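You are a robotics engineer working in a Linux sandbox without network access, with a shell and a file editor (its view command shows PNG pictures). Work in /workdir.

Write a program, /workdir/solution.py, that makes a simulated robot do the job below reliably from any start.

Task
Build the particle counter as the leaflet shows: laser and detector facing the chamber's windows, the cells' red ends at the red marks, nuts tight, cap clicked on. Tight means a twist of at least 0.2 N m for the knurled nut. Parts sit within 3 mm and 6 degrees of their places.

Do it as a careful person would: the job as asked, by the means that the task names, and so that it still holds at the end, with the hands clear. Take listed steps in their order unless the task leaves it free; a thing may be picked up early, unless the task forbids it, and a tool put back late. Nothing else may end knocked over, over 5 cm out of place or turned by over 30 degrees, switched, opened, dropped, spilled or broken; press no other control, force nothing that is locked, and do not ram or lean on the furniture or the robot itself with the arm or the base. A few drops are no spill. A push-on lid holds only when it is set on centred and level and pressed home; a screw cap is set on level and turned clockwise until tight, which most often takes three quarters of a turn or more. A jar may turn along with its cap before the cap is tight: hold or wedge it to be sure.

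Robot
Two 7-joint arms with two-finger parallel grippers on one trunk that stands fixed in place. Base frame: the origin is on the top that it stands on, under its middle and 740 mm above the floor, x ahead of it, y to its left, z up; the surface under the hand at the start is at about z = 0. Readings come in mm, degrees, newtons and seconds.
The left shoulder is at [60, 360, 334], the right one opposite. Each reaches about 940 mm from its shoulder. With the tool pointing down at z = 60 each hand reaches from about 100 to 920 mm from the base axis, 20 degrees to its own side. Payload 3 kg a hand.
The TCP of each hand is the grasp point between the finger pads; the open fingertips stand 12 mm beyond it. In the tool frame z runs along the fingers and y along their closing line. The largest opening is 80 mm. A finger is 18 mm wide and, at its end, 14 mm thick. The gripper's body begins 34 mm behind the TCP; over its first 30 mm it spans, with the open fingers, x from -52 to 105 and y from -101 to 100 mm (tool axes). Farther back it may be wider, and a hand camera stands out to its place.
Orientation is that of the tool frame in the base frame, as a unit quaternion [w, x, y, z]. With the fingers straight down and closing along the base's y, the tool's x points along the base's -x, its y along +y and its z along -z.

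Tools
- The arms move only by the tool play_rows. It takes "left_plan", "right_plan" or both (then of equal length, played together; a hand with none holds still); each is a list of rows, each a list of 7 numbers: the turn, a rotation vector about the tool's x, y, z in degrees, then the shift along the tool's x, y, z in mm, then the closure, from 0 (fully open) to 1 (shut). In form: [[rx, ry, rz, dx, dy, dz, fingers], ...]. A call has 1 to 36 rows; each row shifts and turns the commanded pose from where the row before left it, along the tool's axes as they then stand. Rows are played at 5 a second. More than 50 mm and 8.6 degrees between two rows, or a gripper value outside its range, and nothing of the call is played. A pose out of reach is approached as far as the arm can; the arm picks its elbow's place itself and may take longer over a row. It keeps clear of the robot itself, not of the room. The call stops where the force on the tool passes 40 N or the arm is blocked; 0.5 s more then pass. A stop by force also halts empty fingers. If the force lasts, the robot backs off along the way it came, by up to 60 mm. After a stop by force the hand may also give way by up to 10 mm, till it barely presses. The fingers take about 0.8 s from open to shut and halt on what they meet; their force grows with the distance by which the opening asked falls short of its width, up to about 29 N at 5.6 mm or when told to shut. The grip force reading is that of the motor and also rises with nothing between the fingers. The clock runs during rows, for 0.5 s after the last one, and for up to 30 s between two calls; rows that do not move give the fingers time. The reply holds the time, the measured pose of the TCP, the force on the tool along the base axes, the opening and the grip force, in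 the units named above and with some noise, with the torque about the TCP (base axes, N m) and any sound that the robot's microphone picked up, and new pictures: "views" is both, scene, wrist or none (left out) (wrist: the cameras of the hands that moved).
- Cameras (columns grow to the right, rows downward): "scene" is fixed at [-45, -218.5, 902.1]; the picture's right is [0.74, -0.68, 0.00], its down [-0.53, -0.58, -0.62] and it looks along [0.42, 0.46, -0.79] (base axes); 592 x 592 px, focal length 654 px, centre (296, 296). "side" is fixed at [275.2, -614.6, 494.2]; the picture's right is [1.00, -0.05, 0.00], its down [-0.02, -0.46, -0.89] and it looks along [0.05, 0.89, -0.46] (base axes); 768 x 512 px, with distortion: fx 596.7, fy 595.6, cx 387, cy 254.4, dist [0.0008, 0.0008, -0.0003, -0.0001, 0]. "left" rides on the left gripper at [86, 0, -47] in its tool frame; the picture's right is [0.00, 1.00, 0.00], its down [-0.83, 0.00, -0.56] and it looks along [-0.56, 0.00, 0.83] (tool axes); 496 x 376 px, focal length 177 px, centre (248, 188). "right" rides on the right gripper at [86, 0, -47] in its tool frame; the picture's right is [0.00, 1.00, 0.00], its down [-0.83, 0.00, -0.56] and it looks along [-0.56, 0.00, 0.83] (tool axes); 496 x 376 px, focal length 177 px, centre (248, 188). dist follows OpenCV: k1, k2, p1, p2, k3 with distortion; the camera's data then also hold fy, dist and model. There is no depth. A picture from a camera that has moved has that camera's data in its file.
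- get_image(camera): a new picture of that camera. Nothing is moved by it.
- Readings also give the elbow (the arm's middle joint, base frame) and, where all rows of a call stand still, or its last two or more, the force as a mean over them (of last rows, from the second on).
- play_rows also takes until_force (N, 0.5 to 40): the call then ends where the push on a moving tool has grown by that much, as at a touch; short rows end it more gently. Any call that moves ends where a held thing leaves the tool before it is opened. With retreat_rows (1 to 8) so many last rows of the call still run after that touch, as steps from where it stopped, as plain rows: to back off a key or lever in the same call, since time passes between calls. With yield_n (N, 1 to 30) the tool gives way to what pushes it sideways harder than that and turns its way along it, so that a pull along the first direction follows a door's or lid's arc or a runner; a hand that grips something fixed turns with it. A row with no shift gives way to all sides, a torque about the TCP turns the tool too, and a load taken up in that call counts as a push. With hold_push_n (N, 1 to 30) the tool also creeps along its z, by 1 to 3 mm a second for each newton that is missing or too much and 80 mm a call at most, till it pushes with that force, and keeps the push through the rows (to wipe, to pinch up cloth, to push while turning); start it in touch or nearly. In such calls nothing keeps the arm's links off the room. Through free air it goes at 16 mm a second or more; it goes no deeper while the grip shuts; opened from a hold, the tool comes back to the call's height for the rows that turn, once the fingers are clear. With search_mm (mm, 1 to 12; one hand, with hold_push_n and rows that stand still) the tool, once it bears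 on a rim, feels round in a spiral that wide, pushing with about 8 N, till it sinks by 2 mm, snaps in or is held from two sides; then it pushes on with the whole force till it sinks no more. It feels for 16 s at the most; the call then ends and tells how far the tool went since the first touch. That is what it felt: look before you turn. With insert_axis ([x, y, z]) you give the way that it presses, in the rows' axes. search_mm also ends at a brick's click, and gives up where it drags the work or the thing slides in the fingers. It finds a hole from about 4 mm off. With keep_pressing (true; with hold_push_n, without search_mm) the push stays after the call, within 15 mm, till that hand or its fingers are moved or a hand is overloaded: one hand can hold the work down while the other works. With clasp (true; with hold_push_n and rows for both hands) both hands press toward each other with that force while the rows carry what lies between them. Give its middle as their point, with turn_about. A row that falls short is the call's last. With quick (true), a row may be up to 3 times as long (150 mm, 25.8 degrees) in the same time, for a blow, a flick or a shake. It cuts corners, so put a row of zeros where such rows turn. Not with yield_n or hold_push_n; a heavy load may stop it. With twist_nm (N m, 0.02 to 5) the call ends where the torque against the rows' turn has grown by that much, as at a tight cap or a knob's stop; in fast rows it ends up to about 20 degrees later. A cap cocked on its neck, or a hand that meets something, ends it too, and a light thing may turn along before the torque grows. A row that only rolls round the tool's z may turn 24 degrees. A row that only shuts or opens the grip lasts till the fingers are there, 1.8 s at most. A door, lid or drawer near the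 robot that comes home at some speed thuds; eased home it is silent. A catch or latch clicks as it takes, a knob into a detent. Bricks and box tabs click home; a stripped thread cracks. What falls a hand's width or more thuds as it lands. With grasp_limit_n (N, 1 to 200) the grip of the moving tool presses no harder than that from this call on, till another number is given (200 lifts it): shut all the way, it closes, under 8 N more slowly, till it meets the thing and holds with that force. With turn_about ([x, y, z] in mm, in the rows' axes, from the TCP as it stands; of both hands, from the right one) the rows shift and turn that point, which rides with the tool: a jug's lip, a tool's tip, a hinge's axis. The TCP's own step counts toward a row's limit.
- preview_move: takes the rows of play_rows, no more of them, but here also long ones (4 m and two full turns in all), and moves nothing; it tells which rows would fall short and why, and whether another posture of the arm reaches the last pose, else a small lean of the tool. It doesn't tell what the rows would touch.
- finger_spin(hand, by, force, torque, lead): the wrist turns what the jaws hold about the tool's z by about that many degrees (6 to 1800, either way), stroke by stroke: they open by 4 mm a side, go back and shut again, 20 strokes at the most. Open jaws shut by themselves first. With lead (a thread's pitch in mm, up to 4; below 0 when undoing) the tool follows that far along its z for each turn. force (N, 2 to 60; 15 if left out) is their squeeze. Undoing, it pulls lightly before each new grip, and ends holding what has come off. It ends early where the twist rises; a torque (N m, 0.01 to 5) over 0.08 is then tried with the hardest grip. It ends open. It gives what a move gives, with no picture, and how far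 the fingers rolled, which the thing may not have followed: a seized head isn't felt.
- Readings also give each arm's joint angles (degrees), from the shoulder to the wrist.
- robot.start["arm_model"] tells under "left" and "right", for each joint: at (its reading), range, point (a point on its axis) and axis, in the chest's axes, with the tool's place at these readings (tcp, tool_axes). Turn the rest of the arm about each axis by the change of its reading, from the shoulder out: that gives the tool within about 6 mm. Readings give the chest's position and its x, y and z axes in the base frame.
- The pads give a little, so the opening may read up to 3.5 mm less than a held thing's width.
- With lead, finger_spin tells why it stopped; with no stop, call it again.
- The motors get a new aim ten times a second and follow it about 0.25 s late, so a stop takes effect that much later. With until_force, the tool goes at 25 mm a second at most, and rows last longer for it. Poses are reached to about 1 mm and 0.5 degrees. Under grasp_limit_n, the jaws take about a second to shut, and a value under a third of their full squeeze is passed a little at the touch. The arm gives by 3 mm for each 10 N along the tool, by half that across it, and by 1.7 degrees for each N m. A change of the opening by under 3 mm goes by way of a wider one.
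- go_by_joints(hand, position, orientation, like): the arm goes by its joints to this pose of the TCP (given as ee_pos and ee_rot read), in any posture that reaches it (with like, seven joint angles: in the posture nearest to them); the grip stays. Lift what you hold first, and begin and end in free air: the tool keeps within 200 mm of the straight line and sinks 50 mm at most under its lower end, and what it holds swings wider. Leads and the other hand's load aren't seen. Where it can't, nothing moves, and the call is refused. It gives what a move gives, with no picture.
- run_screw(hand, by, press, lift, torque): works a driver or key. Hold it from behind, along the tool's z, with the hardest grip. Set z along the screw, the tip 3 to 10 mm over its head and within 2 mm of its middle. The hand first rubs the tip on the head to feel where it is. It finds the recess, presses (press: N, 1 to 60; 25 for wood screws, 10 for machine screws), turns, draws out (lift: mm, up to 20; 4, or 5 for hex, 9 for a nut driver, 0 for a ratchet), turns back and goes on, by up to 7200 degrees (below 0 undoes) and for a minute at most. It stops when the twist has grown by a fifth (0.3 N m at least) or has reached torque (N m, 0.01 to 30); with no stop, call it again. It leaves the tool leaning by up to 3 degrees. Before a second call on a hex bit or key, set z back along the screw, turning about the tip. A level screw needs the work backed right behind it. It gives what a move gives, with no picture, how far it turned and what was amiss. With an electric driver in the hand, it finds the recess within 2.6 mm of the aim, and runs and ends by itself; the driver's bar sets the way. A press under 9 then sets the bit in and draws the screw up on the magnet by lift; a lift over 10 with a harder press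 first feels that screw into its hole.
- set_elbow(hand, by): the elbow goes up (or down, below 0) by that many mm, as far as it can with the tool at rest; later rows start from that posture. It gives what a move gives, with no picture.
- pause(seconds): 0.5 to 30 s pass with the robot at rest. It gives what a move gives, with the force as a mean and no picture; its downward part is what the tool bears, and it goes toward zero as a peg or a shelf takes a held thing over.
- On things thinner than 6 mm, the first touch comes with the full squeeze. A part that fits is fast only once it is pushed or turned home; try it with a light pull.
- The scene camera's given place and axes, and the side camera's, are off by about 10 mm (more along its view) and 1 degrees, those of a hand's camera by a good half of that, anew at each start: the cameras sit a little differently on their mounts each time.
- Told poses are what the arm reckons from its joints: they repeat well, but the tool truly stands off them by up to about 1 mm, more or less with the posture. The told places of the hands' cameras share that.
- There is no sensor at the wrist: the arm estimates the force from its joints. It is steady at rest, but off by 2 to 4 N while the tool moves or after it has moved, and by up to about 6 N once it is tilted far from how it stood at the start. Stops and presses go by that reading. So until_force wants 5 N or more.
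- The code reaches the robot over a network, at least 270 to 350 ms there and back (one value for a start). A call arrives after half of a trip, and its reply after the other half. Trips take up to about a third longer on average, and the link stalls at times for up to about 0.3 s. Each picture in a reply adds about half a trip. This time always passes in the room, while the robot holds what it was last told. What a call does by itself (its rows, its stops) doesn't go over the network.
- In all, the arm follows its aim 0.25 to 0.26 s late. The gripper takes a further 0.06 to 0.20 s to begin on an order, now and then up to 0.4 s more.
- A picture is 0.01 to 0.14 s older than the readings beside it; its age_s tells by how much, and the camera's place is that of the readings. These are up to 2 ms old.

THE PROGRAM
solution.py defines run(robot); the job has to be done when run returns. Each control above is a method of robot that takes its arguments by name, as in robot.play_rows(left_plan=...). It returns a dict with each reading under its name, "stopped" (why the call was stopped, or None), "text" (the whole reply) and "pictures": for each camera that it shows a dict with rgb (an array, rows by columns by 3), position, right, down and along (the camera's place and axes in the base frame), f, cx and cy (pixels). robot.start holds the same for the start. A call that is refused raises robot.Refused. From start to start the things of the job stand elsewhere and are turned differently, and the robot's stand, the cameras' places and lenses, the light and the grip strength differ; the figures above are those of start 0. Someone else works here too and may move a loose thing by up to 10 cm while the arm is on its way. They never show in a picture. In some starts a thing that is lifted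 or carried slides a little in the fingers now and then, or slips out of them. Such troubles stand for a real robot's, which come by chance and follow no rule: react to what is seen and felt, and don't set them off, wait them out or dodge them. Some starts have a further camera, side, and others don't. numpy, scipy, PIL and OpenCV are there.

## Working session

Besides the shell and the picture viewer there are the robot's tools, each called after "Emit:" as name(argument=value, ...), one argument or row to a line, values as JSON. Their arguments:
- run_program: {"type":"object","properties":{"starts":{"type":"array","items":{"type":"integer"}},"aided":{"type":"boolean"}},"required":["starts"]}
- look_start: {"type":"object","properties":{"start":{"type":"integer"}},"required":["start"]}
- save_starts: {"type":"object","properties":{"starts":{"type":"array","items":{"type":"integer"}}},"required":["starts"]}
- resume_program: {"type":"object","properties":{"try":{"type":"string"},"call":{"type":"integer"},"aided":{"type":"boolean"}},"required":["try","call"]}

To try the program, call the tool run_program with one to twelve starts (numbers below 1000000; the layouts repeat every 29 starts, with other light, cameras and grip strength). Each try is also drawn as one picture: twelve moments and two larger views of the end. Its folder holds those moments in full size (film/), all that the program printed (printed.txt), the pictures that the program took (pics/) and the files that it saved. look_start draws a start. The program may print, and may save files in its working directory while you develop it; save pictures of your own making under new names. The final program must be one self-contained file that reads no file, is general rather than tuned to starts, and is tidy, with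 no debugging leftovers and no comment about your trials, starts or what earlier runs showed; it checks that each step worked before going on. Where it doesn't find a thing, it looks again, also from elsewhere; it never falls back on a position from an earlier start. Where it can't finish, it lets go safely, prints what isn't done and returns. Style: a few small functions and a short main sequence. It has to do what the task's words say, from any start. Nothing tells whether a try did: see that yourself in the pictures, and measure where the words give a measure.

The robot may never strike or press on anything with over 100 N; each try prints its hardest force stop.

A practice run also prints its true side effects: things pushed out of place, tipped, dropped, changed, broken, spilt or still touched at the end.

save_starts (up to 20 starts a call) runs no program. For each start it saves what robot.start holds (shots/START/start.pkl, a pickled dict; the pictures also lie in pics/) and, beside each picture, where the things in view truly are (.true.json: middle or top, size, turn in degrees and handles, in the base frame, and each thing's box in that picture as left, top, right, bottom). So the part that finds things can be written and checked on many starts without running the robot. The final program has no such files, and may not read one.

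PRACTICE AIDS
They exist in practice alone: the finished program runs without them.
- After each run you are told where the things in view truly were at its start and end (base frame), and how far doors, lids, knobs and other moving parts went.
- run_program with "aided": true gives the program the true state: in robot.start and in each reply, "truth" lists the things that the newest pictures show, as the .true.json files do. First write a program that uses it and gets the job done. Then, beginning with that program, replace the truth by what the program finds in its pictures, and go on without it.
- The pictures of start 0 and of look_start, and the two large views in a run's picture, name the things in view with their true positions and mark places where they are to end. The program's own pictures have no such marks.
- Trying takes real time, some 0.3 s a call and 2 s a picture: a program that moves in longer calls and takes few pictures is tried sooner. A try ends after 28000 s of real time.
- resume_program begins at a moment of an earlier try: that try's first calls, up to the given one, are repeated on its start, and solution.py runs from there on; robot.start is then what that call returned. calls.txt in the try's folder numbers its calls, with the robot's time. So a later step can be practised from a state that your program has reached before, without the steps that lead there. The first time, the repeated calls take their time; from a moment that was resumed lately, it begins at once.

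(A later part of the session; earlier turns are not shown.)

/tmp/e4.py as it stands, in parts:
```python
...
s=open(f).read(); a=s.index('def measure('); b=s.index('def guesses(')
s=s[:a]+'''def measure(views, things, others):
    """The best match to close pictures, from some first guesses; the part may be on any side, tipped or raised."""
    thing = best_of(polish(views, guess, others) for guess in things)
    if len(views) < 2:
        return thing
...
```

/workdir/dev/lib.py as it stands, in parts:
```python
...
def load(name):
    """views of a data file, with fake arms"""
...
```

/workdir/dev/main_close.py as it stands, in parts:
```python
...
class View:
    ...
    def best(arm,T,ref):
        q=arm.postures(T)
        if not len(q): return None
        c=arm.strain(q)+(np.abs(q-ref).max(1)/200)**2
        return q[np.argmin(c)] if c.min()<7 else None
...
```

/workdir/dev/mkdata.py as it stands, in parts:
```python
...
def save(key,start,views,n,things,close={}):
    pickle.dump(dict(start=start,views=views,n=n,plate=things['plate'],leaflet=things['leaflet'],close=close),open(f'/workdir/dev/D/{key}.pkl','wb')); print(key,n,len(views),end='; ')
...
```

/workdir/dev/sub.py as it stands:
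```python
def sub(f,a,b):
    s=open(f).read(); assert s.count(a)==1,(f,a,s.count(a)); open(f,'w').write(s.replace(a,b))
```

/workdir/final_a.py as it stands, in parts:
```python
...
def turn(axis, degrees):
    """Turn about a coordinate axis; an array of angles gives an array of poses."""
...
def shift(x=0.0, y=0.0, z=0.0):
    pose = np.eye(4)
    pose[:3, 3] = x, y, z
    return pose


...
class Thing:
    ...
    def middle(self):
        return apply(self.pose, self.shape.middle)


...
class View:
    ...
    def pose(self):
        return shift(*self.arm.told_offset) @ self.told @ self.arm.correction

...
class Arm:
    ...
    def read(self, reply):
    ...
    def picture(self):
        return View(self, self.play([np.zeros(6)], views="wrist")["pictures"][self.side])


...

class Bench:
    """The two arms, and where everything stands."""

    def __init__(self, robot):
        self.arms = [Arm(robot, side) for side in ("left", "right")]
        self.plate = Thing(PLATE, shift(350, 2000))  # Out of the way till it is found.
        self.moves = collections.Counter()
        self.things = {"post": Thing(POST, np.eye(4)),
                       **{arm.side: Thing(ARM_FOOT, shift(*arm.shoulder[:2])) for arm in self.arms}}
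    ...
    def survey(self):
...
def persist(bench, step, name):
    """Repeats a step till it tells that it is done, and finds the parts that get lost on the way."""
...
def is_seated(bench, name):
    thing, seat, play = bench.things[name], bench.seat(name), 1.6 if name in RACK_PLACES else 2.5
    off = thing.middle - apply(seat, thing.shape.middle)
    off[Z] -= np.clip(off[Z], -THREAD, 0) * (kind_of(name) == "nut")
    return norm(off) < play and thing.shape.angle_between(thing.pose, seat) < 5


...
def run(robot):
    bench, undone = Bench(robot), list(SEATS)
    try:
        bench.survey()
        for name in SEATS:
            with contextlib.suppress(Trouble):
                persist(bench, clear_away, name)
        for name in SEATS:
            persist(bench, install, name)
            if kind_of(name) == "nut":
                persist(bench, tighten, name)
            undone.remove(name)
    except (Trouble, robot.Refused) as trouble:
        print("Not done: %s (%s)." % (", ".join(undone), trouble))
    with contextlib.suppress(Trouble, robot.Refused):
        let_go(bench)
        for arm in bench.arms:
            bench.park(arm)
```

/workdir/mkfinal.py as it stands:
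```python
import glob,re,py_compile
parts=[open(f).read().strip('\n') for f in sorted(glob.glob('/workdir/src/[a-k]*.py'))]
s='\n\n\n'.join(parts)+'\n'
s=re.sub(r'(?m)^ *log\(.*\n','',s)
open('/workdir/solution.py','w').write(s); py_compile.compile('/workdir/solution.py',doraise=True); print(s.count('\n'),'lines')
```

View /workdir/v/r158.png

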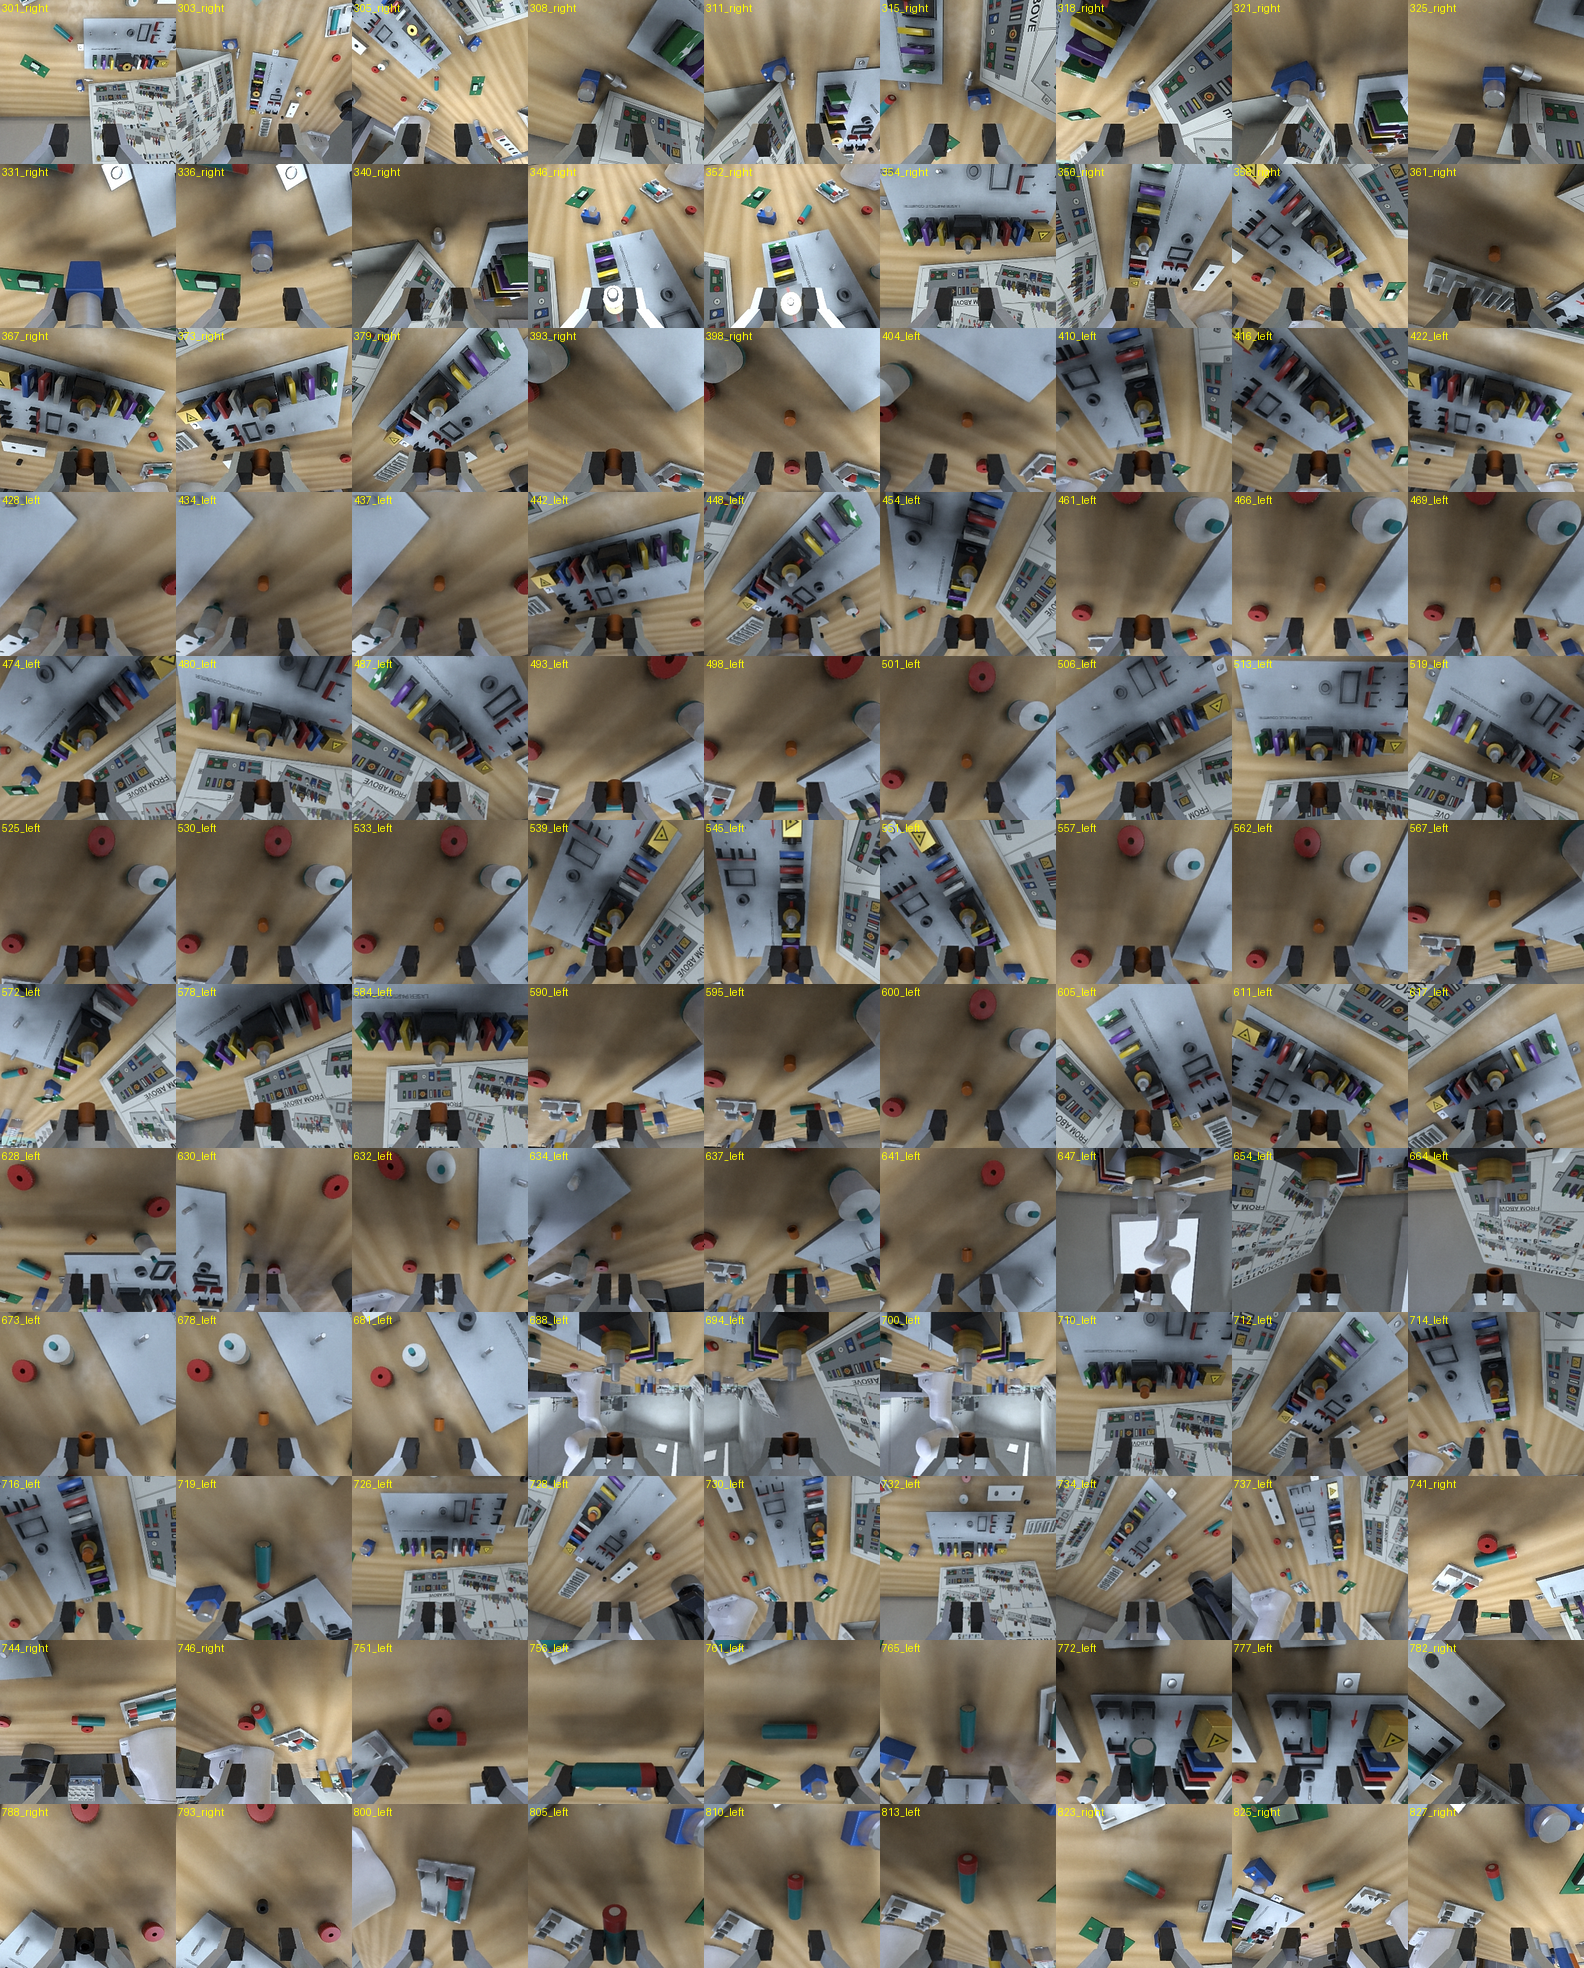

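View /workdir/v/caps.png

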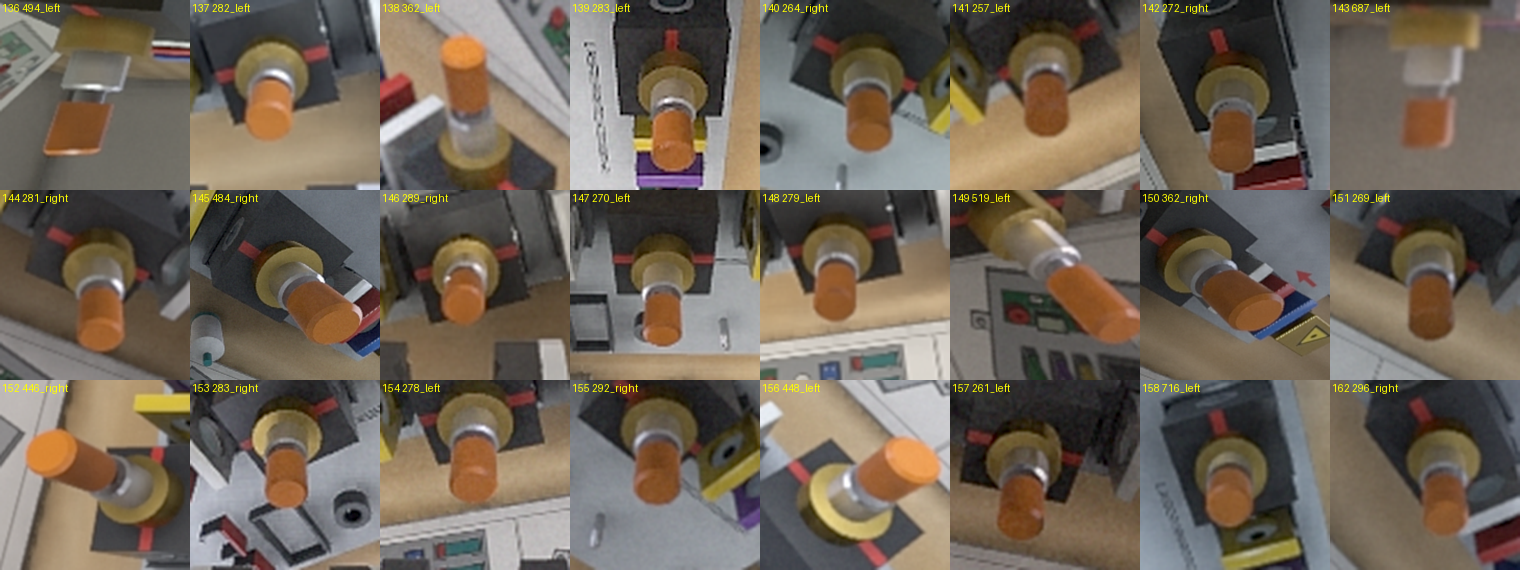

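```bash
cd /workdir; grep -n '"jet"\|"cap"\|"sleeve"' src/*.py | cut -c1-230; rm -f v/s.png; python - <<'EOF'
import glob,os,re,json,numpy as np
from PIL import Image, ImageDraw
def crop(r,n,P,hh=30):
    p=glob.glob('runs/*_start%d'%r)[-1]+'/pics/'+n+'.png'
    d=json.load(open(p[:-4]+'.json')); v=np.array(P,float)-d['position']; z=v@d['along']
    u,w=d['cx']+d['f']*(v@d['right'])/z,d['cy']+d['f']*(v@d['down'])/z
    h=d['f']*hh/z
    im=Image.open(p).convert('RGB').crop((int(u-h),int(w-h),int(u+h),int(w+h))).resize((300,300),Image.LANCZOS).point(lambda x:int(255*(x/255)**0.75))
    ImageDraw.Draw(im).text((2,2),'%d %s'%(r,n),fill=(255,255,0)); return im
P=(420,-11,80)
t=[crop(158,n,P) for n in ['354_right','367_right','584_left','647_left','654_left','664_left','688_left','700_left','710_left','716_left']]
t+=[crop(158,n,(492,-140,8)) for n in ['308_right','318_right','325_right']]
t+=[crop(136,'494_left',(420,-61,80)),crop(143,'687_left',(420,39,80))]
S=Image.new('RGB',(1500,900))
for i,x in enumerate(t): S.paste(x,(300*(i%5),300*(i//5)))
S.save('v/s.png')
EOF
awk '$1>=322 && $1<=345 {printf "%s:%s:%s  ", $1,$2,substr($4,1,4)}' runs/056_start158/calls.txt; echo; awk '$1>=625 && $1<=665 {printf "%s:%s:%s  ", $1,$2,substr($4,1,4)}' runs/056_start158/calls.txt
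```

```text
src/b1_kit.py:10:    "sleeve": (49, -11, 42.5), "jet": (49, -11, 51.2), "cap": (49, -11, 81.5),
src/b1_kit.py:88:SYMMETRIES = {"sleeve": ROUND, "jet": ROUND, "cap": ROUND, "capsule": ROUND, "nut": ROUND, "chamber": HALF,
src/b1_kit.py:92:CLUES = {"jet": [("bore", (0, 0, 40), 4.5)], "capsule": [("teal", (0, 0, 53), 7)]}
src/b1_kit.py:99:    "sleeve": [rod("gold", 17.4, (0, 11.5)), rod("gold", 26, (11.5, 22.8)), mark("any", 8.8, 22.8)],
src/b1_kit.py:100:    "jet": [rod("metal", 7, (0, 13.5)), rod("metal", 15.6, (13.5, 25.3)), rod("metal", 7.9, (25.3, 38)),
src/b1_kit.py:102:    "cap": [rod("orange", 13.8, (0, 14))],
src/b1_kit.py:126:BORES = {"jet": (shift(z=39.6), 2.8), "cap": (turn(X, 180), 5.5)}  # The mouth, and the radius of its rim.
src/b1_kit.py:127:SLENDER = SHAPES["jet"], SHAPES["capsule"]  # These have faint edges, fall over easily and can't stand on their tops.
src/f0_grip.py:9:    "sleeve": [((0, 0, 17.1), Y, 26, 0, 5.6), ((0, 0, 11.4), Z, 22.8, 6, 6)],
src/f0_grip.py:10:    "jet": [((0, 0, 19.4), Y, 15.6, 0, 5.9), ((0, 0, 20), Z, 40, 2, 2)],
src/f0_grip.py:11:    "cap": [((0, 0, 7), Y, 13.8, 0, 7)],
src/g0_survey.py:3:SEARCH_ORDER = ["cell 1", "cell 2", "board", "pump", "nut 1", "nut 2", "rack", "chamber", "laser", "sleeve", "tray",
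src/g0_survey.py:4:                "stand", "capsule", "spacer 1", "spacer 2", "cap", "jet"]
src/g0_survey.py:159:        if name == "cap" or name == "jet" and best.pose[Z, Z] < 0.7:
src/h_do.py:168:            if self.name == "cap":
322:820.7:play  323:824.5:play  324:827.3:play  325:829.8:play  326:832.0:go_b  327:833.2:play  328:834.9:play  329:838.7:play  330:841.5:play  331:844.0:play  332:846.1:go_b  333:847.2:play  334:848.9:play  335:852.5:play  336:855.4:play  337:857.8:play  338:859.5:go_b  339:863.5:go_b  340:865.9:go_b  341:867.5:go_b  342:869.5:go_b  343:870.6:play  344:872.1:play  345:875.6:play  
625:1538.8:play  626:1540.5:play  627:1544.2:play  628:1547.1:play  629:1549.5:play  630:1552.7:go_b  631:1553.8:play  632:1555.5:play  633:1559.3:play  634:1562.3:play  635:1564.7:play  636:1568.0:go_b  637:1569.0:play  638:1570.6:play  639:1574.5:play  640:1577.3:play  641:1579.8:play  642:1613.0:play  643:1614.5:play  644:1616.0:go_b  645:1621.5:go_b  646:1622.6:play  647:1629.3:go_b  648:1630.4:play  649:1634.7:go_b  650:1635.8:play  651:1639.4:go_b  652:1640.5:play  653:1644.3:play  654:1648.7:go_b  655:1649.8:play  656:1653.3:play  657:1654.8:play  658:1656.7:play  659:1660.0:go_b  660:1661.5:play  661:1663.5:go_b  662:1664.6:play  663:1671.4:go_b  664:1672.5:play  665:1676.8:go_b  
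```

View /workdir/v/s.png

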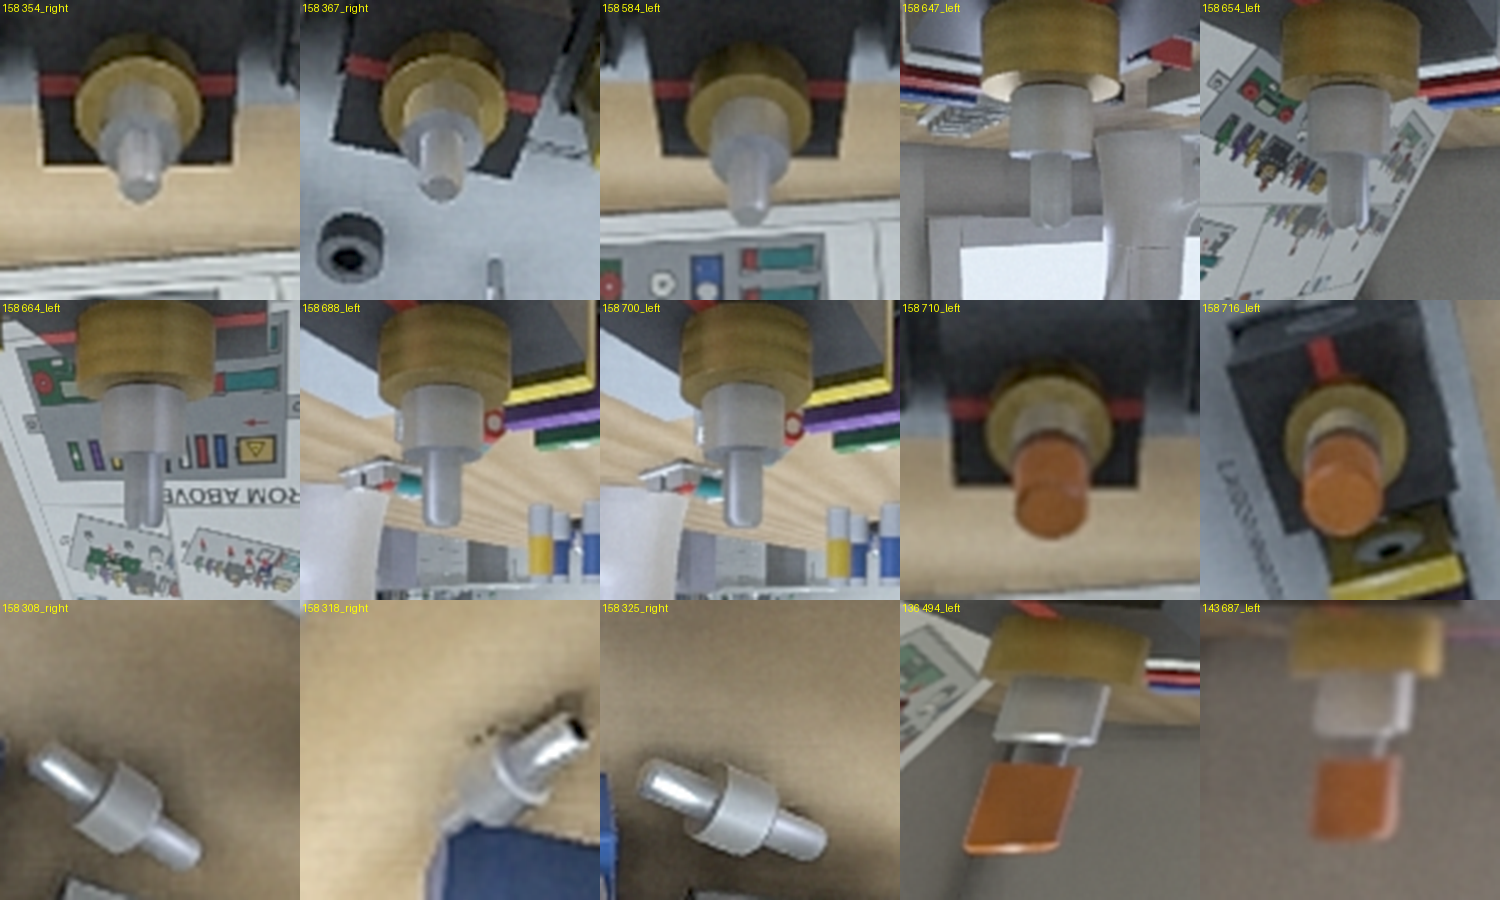

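```bash
cd /workdir; sed -n 100,260p src/g0_survey.py; grep -n "def bore\|BORES\|SLENDER\|TELLTALES" src/*.py | cut -c1-160; sed -n 115,130p src/b1_kit.py; grep -n "def on_each_side" -A22 src/*.py | cut -d- -f3- | head -40
```

```text
    def find_all(self, views):
        """Finds all things; a doubtful match waits till the plain ones have taken their places."""
        self.things["leaflet"] = find_leaflet(views[:2], self.plate, self.others("leaflet"))
        self.things["neighbour"].pose = self.plate.pose
        pending = [(name, 0.35) for name in SEARCH_ORDER]
        for name, enough in pending:
            unseen = Thing(shape_of(name), self.plate.pose, 0)
            thing, *_ = self.search(name, views, self.area(), shape_of(name) in SLENDER or enough < 0) or [unseen]
            if thing.score < enough:
                pending.append((name, -1))
                continue
            self.things[name] = thing
            if name == "tray":
                pending += [(cell, -1) for cell in ("cell 1", "cell 2")
                            if norm(self.things.get(cell, thing).middle - thing.middle) < 40]
            if name == "rack":
                thing.shape = RACK
                self.things |= {part: Thing(SHAPES[part], thing.pose @ place) for part, place in RACK_PLACES.items()}

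    def handiest(self, point):
        """The arms, the one that is nearer or already at work first."""
        return sorted(self.arms, key=lambda arm: norm(arm.shoulder - point) + 150 * arm.is_parked)

    def views_of(self, point, distance):
        """Pictures of a place from three sides."""
        views = []
        for arm in self.handiest(point):
            for azimuth in (0, 100, -100) if len(views) < 2 else ():
                views += self.look(arm, viewpoints(arm, point, distance, azimuth, 56))
        return views

    def search(self, name, views, area, any_side=True):
        for view in views:
            view.expect(self.others(name))
        return search(views, shape_of(name), self.others(name), area, any_side and name in SEATS) if views else []

    def leads(self, name):
        """Where a part may be: at its last place, near that, or anywhere."""
        point = self.things[name].middle
        yield point
        yield from [thing.middle for thing in self.search(name, self.views_of(point, 280), square(point, 160))[:2]]
        views = self.views_of(self.plate.middle, 250) + self.sweep(self.arms[0]) + self.sweep(self.arms[1])
        yield from [thing.middle for thing in self.search(name, views, self.area())[:4]]

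    def locate(self, name):
        """Finds a part anew, however it lies, and measures it from close by."""
        thing, found = self.things[name], []
        for point in self.leads(name):
            views = self.views_of(point, 170)
            tries = self.search(name, views, square(point, 45))[:1] + [thing] * (not found)
            if views and tries:
                found.append(measure(views, tries, self.others(name)))
                log(name, "located", found[-1].score, found[-1].middle, found[-1].pose[Z, :3], view=views, thing=found[-1])
            if found and best_of(found).score > 0.3:
                break
        if not found or best_of(found).score < 0.2:
            raise Trouble("the %s was not found" % name)
        self.things[name] = best = best_of(found)
        best.refound = thing.refound + 1 if norm(best.middle - thing.middle) < 3 else 0
        if name == "cap" or name == "jet" and best.pose[Z, Z] < 0.7:
            flipped = best.pose @ shift(*2 * best.shape.middle) @ turn(X, 180)
            best.pose = max(best.pose, flipped, key=lambda pose: self.bore_at(name, pose))

    def bore_at(self, name, pose):
        """How plainly a close look shows a dark hole where a part with that pose has its bore; 0 if it can't be had."""
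        (mouth, radius), others = BORES[name], self.others(name)
        rings = (mouth @ turn(Z, np.arange(0, 360, 30)) @ np.array([[shift(radius)], [shift(1)]]))[..., :3, 3]
        (x, y, up), place = (pose @ mouth)[:3, Z], (pose @ mouth)[:3, 3]
        heading, dip, leeway = np.degrees(np.arctan2(-y, -x)), 42 + 25 * up, 45 if up < 0.7 else 180
        for arm in self.handiest(place) if up > -0.7 else ():
            for view in self.look(arm, viewpoints(arm, place, 140, heading, dip, leeway)):
                view.expect(others)
                points = apply(fitted([view], SHAPES[name], pose, others).pose, rings)
                rim, hole = np.median(sample(view.tints, view.pixels(points))[..., 2], 1)
                log(name, "end", rim - hole, view.evidence(points, WOOD)[1].all(), view=view, thing=Thing(SHAPES[name], pose))
                if view.evidence(points, WOOD)[1].all():
                    return rim - hole - 0.2
        return 0

    def seat(self, name):
        return self.plate.pose @ shift(*SEATS[name])

    def free_spots(self, name):
        """Places on the table with room all round, the handiest first."""
        x, y = np.meshgrid(np.arange(230, 560, 20), np.arange(*self.area()[1], 20))
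        places = np.c_[x.ravel(), y.ravel()]
        taken = np.vstack([apply(thing.pose, thing.shape.points) for thing in self.others(name)])
        room = cKDTree(taken[taken[:, Z] < 150, :2]).query(places)[0] - self.things[name].shape.radius
        detour = norm(places - self.things[name].middle[:2]) + norm(places - self.plate.middle[:2])
        cost = detour / 8 - np.minimum(room, 70)
        tall = np.r_[taken[taken[:, Z] > 60, :2], np.c_[x[0], 0 * x[0] + self.area()[1][1]]]
        cost += np.maximum(130 - cKDTree(tall).query(places)[0], 0)
        cost += sum(np.maximum(290 - norm(places - arm.shoulder[:2]), 0) for arm in self.arms)
        found = []
        for place in places[room > 25][np.argsort(cost[room > 25])]:
            if len(found) < 4 and all(norm(place - other) > 100 for other in found):
                found.append(place)
        return [shift(*place) for place in found]


src/b1_kit.py:118:TELLTALES = {  # Spots (with z outward) that tell which way round a part is, and how much they stand out at least.
src/b1_kit.py:126:BORES = {"jet": (shift(z=39.6), 2.8), "cap": (turn(X, 180), 5.5)}  # The mouth, and the radius of its rim.
src/b1_kit.py:127:SLENDER = SHAPES["jet"], SHAPES["capsule"]  # These have faint edges, fall over easily and can't stand on their tops.
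src/c1_find.py:92:    return [np.eye(4), *turn(X, [90, -90]), *turn(Y, [90, -90, 180])][:6 - (shape in SLENDER) if any_side else 1]
src/c1_find.py:151:    marks, least = TELLTALES.get(thing.shape, ((), 1))
src/c1_find.py:167:    thing.score = support(views, thing, others) * telltale(views, thing, others) / (0.65 if shape in SLENDER else 1)
src/c1_find.py:201:    lead = -1 if is_free else 0.2 if shape in SLENDER else 0.02
src/g0_survey.py:107:            thing, *_ = self.search(name, views, self.area(), shape_of(name) in SLENDER or enough < 0) or [unseen]
src/g0_survey.py:163:    def bore_at(self, name, pose):
src/g0_survey.py:165:        (mouth, radius), others = BORES[name], self.others(name)
    "nut": [rod("red", 16.2, (0, 6)), rod("red", 26.7, (6, 14.1)), mark("any", 6, 14.1)],
}.items()}
FRONT, BACK, NARROW = shift(y=4) @ turn(X, -90), shift(y=-4) @ turn(X, 90), np.diag([0.48, 1, 1, 1])
TELLTALES = {  # Spots (with z outward) that tell which way round a part is, and how much they stand out at least.
    SHAPES["chamber"]: ([shift(0, -16.5, 46), shift(0, 16.5, 46)], 0.11),
    SHAPES["nut"]: ([shift(z=14.1) @ NARROW, turn(X, 180) @ NARROW], 0.3),
    SHAPES["green lens"]: ([shift(z=42), shift(z=29) @ FRONT], 0.2),
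    **{SHAPES[colour + " lens"]: ([shift(z=z) @ FRONT, shift(z=z) @ BACK], contrast) for colour, z, contrast in [
        ("white", 31.5, 0.06), ("red", 27, 0.33), ("blue", 31.5, 0.27), ("purple", 31.5, 0.17),
        ("yellow", 31.5, 0.55)]},
}
BORES = {"jet": (shift(z=39.6), 2.8), "cap": (turn(X, 180), 5.5)}  # The mouth, and the radius of its rim.
SLENDER = SHAPES["jet"], SHAPES["capsule"]  # These have faint edges, fall over easily and can't stand on their tops.


src/c1_find.py:219:def on_each_side(views, thing, others):
    """Things that are fitted about where this one is, resting on each of their sides."""
    shape, (x, y, _) = thing.shape, thing.middle
    ways = shift(x, y, level_at(others, x, y)) @ rests(shape, True)
    for side in np.unique(ways[:, Z, :3].round(), axis=0):
        poses = climb(views, shape, ways[ways[:, Z, :3] @ side > 0.9])[0]
        yield from (fitted(views, shape, pose, others) for pose in distinct(shape, poses, 3, 8))


def measure(views, things, others):
    """The best match to close pictures, from some first guesses; the part may be on any side, tipped or raised."""
    thing = best_of(polish(views, guess, others) for guess in things)
    if len(views) < 2:
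        return thing
    thing = best_of([thing, polish(views, best_of(on_each_side(views, thing, others)), others)])
    tipped = [thing.pose @ turn(axis, lean) @ half for axis in (X, Y) for lean in (-12, 12) for half in HALF]
    raised = [shift(z=z) @ pose for pose in look_alikes(thing, True) for z in (-6, 6)]
    loose = loosened(views, thing, others, distinct(thing.shape, tipped + raised, 1, 5))
    return thing if loose is thing else best_of([loose, polish(views, loose, others)])


def guesses(views, shape, others, area, any_side):
    """For each place that the colours suggest: how strongly, and some poses."""
```

```bash
cd /workdir; cat src/c1_find.py | sed -n 1,140p
```

```text
# ---------------------------------------------------------------- finding things

LEVEL = (5, 5, 0, 0, 0, 10)


def calibrate(arm, views, plate_pose):
    """Finds how the camera truly sits on the hand, from views of the base plate; gives the plate's pose."""
    values = np.zeros(12)

    def placing(values):
        return motion(values[:6]), nudged(plate_pose, values[6:])

    def misses(values):
        correction, pose = placing(values)
        return joined((view.pixels(apply(pose, points), view.pose @ inv(arm.correction) @ correction), *found)
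                      for view, (points, *found) in matches)

    for shape, reach in [(SLAB, 24), (SLAB, 16), (SLAB, 8), (SLAB, 4), (PLATE, 4), (PLATE, 2.5), (PLATE, 1.5)]:
        arm.correction, pose = placing(values)
        matches = [(view, view.match(Thing(shape, pose), [], reach)) for view in views]
        values = settle(misses, values, [6, 6, 12, 0.6, 0.6, 0.6, 30, 30, 0.3, 0.005, 0.005, 1])
    arm.correction, pose = placing(values)
    return pose


def joined(matches):
    """Misses across the edges, and their weights, from (pixels, normals, found pixels, trust) of several views."""
    pixels, normals, found, trust = map(np.concatenate, zip(*matches))
    return ((pixels - found) * normals).sum(1), trust


def find_plate(views):
    """The grey slab with wood all round it."""
    x, y = np.meshgrid(np.arange(100, 700, 4.0), np.arange(-600, 800, 4.0))
    grey = seen = 0
    for view in views:
        pixels = view.pixels(np.stack([x, y, 0 * x + DECK], -1))
        shows = view.inside(pixels) & (pixels[..., 1] < 0.75 * view.size[1])
        grey, seen = grey + shows * (norm(sample(view.tints, pixels)[..., :2]) < 0.18), seen + shows
    grey = (grey + 0.005) / (seen + 0.01)
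    inner, outer = ndimage.uniform_filter(grey, (75, 42)), ndimage.uniform_filter(grey, (87, 54))
    score = inner - (outer * 87 * 54 - inner * 75 * 42) / (87 * 54 - 75 * 42)
    k = np.argmax(score)
    return shift(x.flat[k], y.flat[k]), score.flat[k]


def fit(views, thing, others, spread, reaches=(4, 2.5, 1.5), axes=np.eye(4)):
    """Moves the thing till its edges lie on those of the pictures; spread says how freely, along and about the axes."""
    pivot = shift(*thing.middle - axes[:3, 3]) @ axes
    start, values = inv(pivot) @ thing.pose, np.zeros(6)

    def misses(values):
        pose = pivot @ motion(values) @ start
        return joined((view.pixels(apply(pose, points)), *found) for view, (points, *found) in matches)

    for reach in reaches if views else ():
        matches = [(view, view.match(thing, others, reach)) for view in views]
        values = settle(misses, values, np.maximum(spread, 1e-3), 3)
        thing.pose = pivot @ motion(values) @ start


def support(views, thing, others):
    """How well the pictures bear the thing out in its colours and its edges, from 0 to 1."""
    colour, edges = [np.zeros(10)], [np.zeros(10)]
    for view in views:
        points = apply(thing.pose, thing.shape.telling)
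        depth, owner, colours, _ = view.cast([thing, *others], view.pixels(points))
        evidence, shows = view.evidence(points, colours)
        colour.append(evidence[shows & (owner == 0) & (depth > norm(points - view.pose[:3, 3]) - 1)])
        points, normals, found, trust = view.match(thing, others, 1.5)
        miss = ((view.pixels(apply(thing.pose, points)) - found) * normals).sum(1)
        edges.append(trust * np.exp(-miss ** 2))
    colour, edges = np.concatenate(colour), np.concatenate(edges)
    in_sight = min(len(colour) / (35 * len(views) + 25), 1)
    return (0.3 * min(colour.mean(), 1.5 * edges.mean()) + 0.7 * edges.mean()) * in_sight


def likeness(views, shape, poses, count=120):
    """A quick measure of how well the colours of the pictures suit the shape, for many poses."""
    turned = poses[:, :3, :3].transpose(0, 2, 1)
    points, normals = shape.skin[:count] @ turned + poses[:, None, :3, 3], shape.skin_normals[:count] @ turned
    total = weights = np.zeros(len(poses))
    for view in views:
        evidence, shows = view.evidence(points, shape.skin_colours[:count])
        weight = shows * (normals * unit(view.pose[:3, 3] - points)).sum(-1).clip(0, 1)
        total, weights = total + (weight * evidence).sum(1), weights + weight.sum(1)
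    return total / (weights + 10)


def sides(shape, any_side):
    """Turns that put the shape on its foot, its sides or its top."""
    return [np.eye(4), *turn(X, [90, -90]), *turn(Y, [90, -90, 180])][:6 - (shape in SLENDER) if any_side else 1]


@functools.lru_cache(None)
def rests(shape, any_side):
    """The ways in which the shape can lie on the table, with its middle over the origin."""
    turns = turn(Z, np.arange(0, 360, 30 if shape.radius < 50 else 15))
    poses = [turns @ shape.resting(side @ shift(*-shape.middle), 0) for side in sides(shape, any_side)]
    return distinct(shape, np.vstack(poses), 99, 9)


def spots(views, colour, size, heights, area, count):
    """The places in the area where a patch of that colour and size shows best from all sides."""
    step = min(3.0, size / 3)
    x, y = np.meshgrid(*(np.arange(low, high, step) for low, high in area))
    best = -np.inf
    for height in heights:
        total = seen = 0
        for view in views:
            evidence, shows = view.evidence(np.stack([x, y, 0 * x + height], -1), colour)
            weight = shows / (np.hypot(x - view.pose[X, 3], y - view.pose[Y, 3]) ** 2 + view.pose[Z, 3] ** 2)
            total, seen = total + evidence * weight, seen + weight
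        core, around = (ndimage.gaussian_filter((total - 3e-6) / (seen + 6e-6), size / step / k) for k in (8, 1.5))
        best = np.maximum(best, core - around.clip(-0.3, 1))
    peaks = np.flatnonzero((best == ndimage.maximum_filter(best, int((size + 9) / step))) & (best > -0.2))
    return [(x.flat[k], y.flat[k]) for k in peaks[np.argsort(-best.flat[peaks])][:count]]


def climb(views, shape, poses, loose=False):
    """Lets the poses wander toward better likeness, dropping the worst; gives the rest and their scores."""
    random, stride = np.random.default_rng(0), min(2 + shape.radius / 5, 12)
    for scale in (1, 0.8, 0.6, 0.4, 0.3, 0.2, 0.15):
        steps = random.normal(size=(len(poses), max(4, 120 // len(poses)), 6)) * scale
        steps *= (stride, stride, 3 * loose, 10 * loose, 10 * loose, min(15, 500 / shape.radius))
        steps[:, 0] = 0
        middles = poses @ np.r_[shape.middle, 1]
        tries = turn(X, steps[..., 3]) @ turn(Y, steps[..., 4]) @ turn(Z, steps[..., 5]) @ poses[:, None]
        tries[..., :3, 3] += (middles[:, None] - tries @ np.r_[shape.middle, 1])[..., :3] + steps[..., :3]
        scores = likeness(views, shape, tries.reshape(-1, 4, 4)).reshape(len(poses), -1)
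        keep = np.argsort(-scores.max(1))[:max(4, len(poses) * 3 // 5)]
        poses, scores = tries[keep, scores.argmax(1)[keep]], scores.max(1)[keep]
    return poses, scores


def closest(views, point, count=6):
    """The nearest views in which the point is not hidden."""
    return sorted((view for view in views if view.evidence(np.asarray(point) + (0, 0, 15), WOOD)[1]),
                  key=lambda view: norm(view.pose[:3, 3] - point))[:count]
```

```bash
cd /workdir; cp -r src src_a; exec 2>&1; python - <<'EOF'
exec(open('dev/sub.py').read())
sub('src/g0_survey.py','''            flipped = best.pose @ shift(*2 * best.shape.middle) @ turn(X, 180)
            best.pose = max(best.pose, flipped, key=lambda pose: self.bore_at(name, pose))
''','''            best.pose = max(best.pose, end_for_end(best), key=lambda pose: self.bore_at(name, pose))
''')
sub('src/g0_survey.py','''class Bench''','''def end_for_end(thing):
    """The pose of a round part that is in the same place, the other way round."""
    return thing.pose @ shift(*2 * thing.shape.middle) @ turn(X, 180)


class Bench''')
s=open('src/h_do.py').read().rstrip('\n')
s+='''


def click_on(bench, name):
    """Fits the cap. It cannot click on a jet that is upside down: one that shows no bore is taken out and turned."""
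    if install(bench, "jet") and install(bench, name):
        return True
    jet = bench.things["jet"]
    if is_seated(bench, "jet") and bench.bore_at("jet", jet.pose) < 0:
        jet.pose = end_for_end(jet)
    return False


'''
open('src/h_do.py','w').write(s)
sub('src/k_run.py','''            persist(bench, install, name)
''','''            persist(bench, click_on if name == "cap" else install, name)
''')
EOF
python mkfinal.py; cp solution.py final_b.py; diff final_a.py final_b.py
cp final_b.py test_b.py; cat >> test_b.py <<'EOF'


_bore = Bench.bore_at
def bore_at(self, name, pose):
    value = _bore(self, name, pose)
    print("bore", name, pose[Z, Z].round(2), round(float(value), 2), flush=True)
    return value
Bench.bore_at = bore_at
_install = install
def install(bench, name):
    try:
        done = _install(bench, name)
    except Trouble as t:
        print("install", name, "trouble", repr(t), flush=True)
        raise
    print("install", name, done, bench.things[name].middle.round(1), bench.things[name].pose[Z, Z].round(2), round(bench.arms[0].reply["t"]), round(bench.arms[1].reply["t"]), flush=True)
    return done


def run(robot):
    bench = Bench(robot)
    bench.survey()
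    for name in ("chamber", "sleeve", "jet"):
        persist(bench, install, name)
    jet = bench.things["jet"]
    if bench.bore_at("jet", jet.pose) >= 0:
        print("inverting on purpose")
        jet.pose = end_for_end(jet)
        persist(bench, install, "jet")
    print("cap step")
    persist(bench, click_on, "cap")
    print("clicked")
    bench.arms[0].picture()
    raise RuntimeError("test build ends here")
EOF
cp test_b.py solution.py; python -c "import solution"; grep -n "self.reply" final_b.py | head -3
```

```text
1950 lines
1375a1376,1380
> def end_for_end(thing):
>     """The pose of a round part that is in the same place, the other way round."""
>     return thing.pose @ shift(*2 * thing.shape.middle) @ turn(X, 180)
> 
> 
1515,1516c1520
<             flipped = best.pose @ shift(*2 * best.shape.middle) @ turn(X, 180)
<             best.pose = max(best.pose, flipped, key=lambda pose: self.bore_at(name, pose))
---
>             best.pose = max(best.pose, end_for_end(best), key=lambda pose: self.bore_at(name, pose))
1837a1842,1851
> def click_on(bench, name):
>     """Fits the cap. It cannot click on a jet that is upside down: one that shows no bore is taken out and turned."""
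>     if install(bench, "jet") and install(bench, name):
>         return True
>     jet = bench.things["jet"]
>     if is_seated(bench, "jet") and bench.bore_at("jet", jet.pose) < 0:
>         jet.pose = end_for_end(jet)
>     return False
> 
> 
1927c1941
<             persist(bench, install, name)
---
>             persist(bench, click_on if name == "cap" else install, name)
917:        self.reply = reply
```

Emit:
run_program(
  starts=[158,157],
  aided=true,
)

```text
start 158: the program crashed; ended at 1637 s after 491 calls; force stops 0; side effects: none; picture: runs/057_start158/film.png
truly, at the start (base frame, mm): focusing lens middle [333.0, 319.0, 31.0], turned -87.0 degrees; aperture plate middle [336.0, 265.0, 31.0], turned -87.0 degrees; shaping lens middle [338.0, 211.0, 31.0], turned -87.0 degrees; beam stop middle [332.0, 346.0, 31.0], turned -87.0 degrees; collecting lens middle [337.0, 238.0, 31.0], turned -87.0 degrees; detector plate middle [334.0, 292.0, 31.0], turned -87.0 degrees; laser module middle [120.0, -32.0, 18.0], turned -61.0 degrees; scattering chamber middle [449.0, 451.0, 23.0], turned 86.0 degrees; sheath sleeve middle [136.0, 36.0, 12.0], turned 156.0 degrees; sample jet middle [490.0, -22.0, 8.0], turned 90.0 degrees; exhaust capsule middle [246.0, -22.0, 28.0], turned -38.0 degrees; air pump middle [531.0, -168.0, 22.0], turned 105.0 degrees; battery cell middle [329.0, -213.0, 9.0], turned 49.0 degrees; battery cell middle [226.0, -285.0, 16.0], turned 109.0 degrees; spacer sleeve middle [258.0, 178.0, 7.0], turned -94.0 degrees; spacer sleeve middle [143.0, 125.0, 7.0], turned 56.0 degrees
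truly, at the end (base frame, mm): focusing lens middle [333.0, 319.0, 31.0], turned -87.0 degrees; aperture plate middle [336.0, 265.0, 31.0], turned -87.0 degrees; shaping lens middle [338.0, 211.0, 31.0], turned -87.0 degrees; beam stop middle [332.0, 346.0, 31.0], turned -87.0 degrees; collecting lens middle [337.0, 238.0, 31.0], turned -87.0 degrees; detector plate middle [334.0, 292.0, 31.0], turned -87.0 degrees; laser module middle [120.0, -32.0, 18.0], turned -61.0 degrees; scattering chamber middle [420.0, -11.0, 31.0], turned 90.0 degrees; sheath sleeve middle [350.0, -9.0, 21.0], turned 20.0 degrees; sample jet middle [417.0, -9.0, 57.0], turned 53.0 degrees; exhaust capsule middle [246.0, -22.0, 28.0], turned -38.0 degrees; air pump middle [531.0, -168.0, 22.0], turned 105.0 degrees; battery cell middle [329.0, -213.0, 9.0], turned 49.0 degrees; battery cell middle [226.0, -285.0, 16.0], turned 109.0 degrees; spacer sleeve middle [258.0, 178.0, 7.0], turned -94.0 degrees; spacer sleeve middle [143.0, 125.0, 7.0], turned 56.0 degrees
bore jet 0.0 -0.15
bore jet -0.0 0.0
install chamber trouble Lost('chamber')
install chamber True [420.  -11.1  31. ] 1.0 234 68
install chamber True [420.  -11.1  31. ] 1.0 234 68
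install sleeve True [420.  -11.1  54. ] 1.0 241 269
install sleeve True [420.  -11.1  54. ] 1.0 241 269
install jet False [ 430.  -224.9    7.8] 0.0 330 305
install jet trouble Lost('jet')
install jet True [420.  -11.1  71.2] 1.0 337 382
bore jet 1.0 0.38
inverting on purpose
install jet False [ 429.3 -226.1    7.8] -0.0 437 410
install jet True [420.  -11.1  71.2] 1.0 444 527
install jet True [420.  -11.1  71.2] 1.0 444 527
cap step
install jet True [420.  -11.1  71.2] 1.0 444 527
install cap False [ 430.2 -224.7    7. ] 1.0 444 599
bore jet 1.0 -0.2
install jet trouble Lost('jet')
bore jet 0.12 -0.17
bore jet -0.12 -0.17
install jet trouble Lost('jet')
bore jet 0.0 -0.22
bore jet -0.0 -0.18
install jet trouble Trouble('the jet cannot be gripped')
bore cap 1.0 0.0
bore cap -1.0 -0.2
install jet trouble Trouble('the jet cannot be gripped')
bore cap 1.0 0.0
bore cap -1.0 -0.21
install jet trouble Trouble('the jet cannot be gripped')
bore cap 1.0 0.0
bore cap -1.0 -0.21
install jet trouble Trouble('the jet cannot be gripped')
bore cap 1.0 0.0
bore cap -1.0 -0.21
install jet trouble Trouble('the jet cannot be gripped')
bore cap 1.0 0.0
bore cap -1.0 -0.19
install jet trouble Trouble('the jet cannot be gripped')
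bore cap 1.0 0.0
bore cap -1.0 -0.21
install jet trouble Trouble('the jet cannot be gripped')
bore cap 1.0 0.0
bore cap -1.0 -0.21
install jet trouble Trouble('the jet cannot be gripped')
bore cap 1.0 0.0
bore cap -1.0 -0.2
install jet trouble Trouble('the jet cannot be gripped')
bore cap 1.0 0.0
bore cap -1.0 -0.2
Traceback (most recent call last):
  File "solution.py", line 1981, in run
    persist(bench, click_on, "cap")
    ~~~~~~~^^^^^^^^^^^^^^^^^^^^^^^^
  File "solution.py", line 1790, in persist
    raise Trouble("the %s does not get to its place" % name)
<run_path>.Trouble: the cap does not get to its place

start 157: the program crashed; ended at 563 s after 244 calls; force stops 0; side effects: none; picture: runs/057_start157/film.png
truly, at the start (base frame, mm): focusing lens middle [305.0, 331.0, 31.0], turned -90.0 degrees; aperture plate middle [305.0, 277.0, 31.0], turned -90.0 degrees; shaping lens middle [305.0, 223.0, 31.0], turned -90.0 degrees; beam stop middle [305.0, 358.0, 31.0], turned -90.0 degrees; collecting lens middle [305.0, 250.0, 31.0], turned -90.0 degrees; detector plate middle [305.0, 304.0, 31.0], turned -90.0 degrees; laser module middle [429.0, 123.0, 18.0], turned 169.0 degrees; scattering chamber middle [459.0, 298.0, 23.0], turned -93.0 degrees; sheath sleeve middle [402.0, 255.0, 12.0], turned 15.0 degrees; sample jet middle [349.0, 45.0, 29.0], turned -11.0 degrees; exhaust capsule middle [158.0, 203.0, 28.0], turned -91.0 degrees; air pump middle [120.0, -238.0, 22.0], turned -92.0 degrees; battery cell middle [329.0, -278.0, 9.0], turned -146.0 degrees; battery cell middle [310.0, -203.0, 9.0], turned -82.0 degrees; spacer sleeve middle [204.0, -56.0, 7.0], turned 69.0 degrees; spacer sleeve middle [375.0, -211.0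, 7.0], turned 117.0 degrees
truly, at the end (base frame, mm): focusing lens middle [305.0, 331.0, 31.0], turned -90.0 degrees; aperture plate middle [305.0, 277.0, 31.0], turned -90.0 degrees; shaping lens middle [305.0, 223.0, 31.0], turned -90.0 degrees; beam stop middle [305.0, 358.0, 31.0], turned -90.0 degrees; collecting lens middle [305.0, 250.0, 31.0], turned -90.0 degrees; detector plate middle [305.0, 304.0, 31.0], turned -90.0 degrees; laser module middle [429.0, 123.0, 18.0], turned 169.0 degrees; scattering chamber middle [370.0, -10.0, 31.0], turned -90.0 degrees; sheath sleeve middle [370.0, -10.0, 54.0], turned -16.0 degrees; sample jet middle [370.0, -10.0, 71.0], turned -25.0 degrees; exhaust capsule middle [158.0, 203.0, 28.0], turned -91.0 degrees; air pump middle [120.0, -238.0, 22.0], turned -92.0 degrees; battery cell middle [329.0, -278.0, 9.0], turned -146.0 degrees; battery cell middle [310.0, -203.0, 9.0], turned -82.0 degrees; spacer sleeve middle [204.0, -56.0, 7.0], turned 69.0 degrees; spacer sleeve middle [375.0, -211.0, 7.0], turned 117.0 degrees
install chamber True [369.9 -11.   31. ] 1.0 169 62
install chamber True [369.9 -11.   31. ] 1.0 169 62
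install sleeve True [369.9 -11.   54. ] 1.0 193 62
install sleeve True [369.9 -11.   54. ] 1.0 193 62
install jet True [369.9 -11.   71.2] 1.0 217 62
install jet True [369.9 -11.   71.2] 1.0 217 62
bore jet 1.0 0.49
inverting on purpose
install jet False [429.4 314.4   7.8] -0.0 266 62
install jet True [369.9 -11.   71.2] 1.0 273 301
install jet True [369.9 -11.   71.2] 1.0 273 301
cap step
install jet True [369.9 -11.   71.2] 1.0 273 301
install cap False [410.7 295.4   7. ] 1.0 273 368
bore jet 1.0 -0.28
install jet False [489.5 354.6   7.8] 0.0 422 393
install jet True [369.9 -11.   71.2] 1.0 431 459
install jet True [369.9 -11.   71.2] 1.0 431 459
install cap trouble Lost('cap')
bore cap 1.0 0.0
bore cap -1.0 -0.22
install jet True [369.9 -11.   71.2] 1.0 531 479
install cap True [369.9 -11.   88.5] 1.0 537 562
install cap True [369.9 -11.   88.5] 1.0 537 562
clicked
Traceback (most recent call last):
  File "solution.py", line 1984, in run
    raise RuntimeError("test build ends here")
RuntimeError: test build ends here
```

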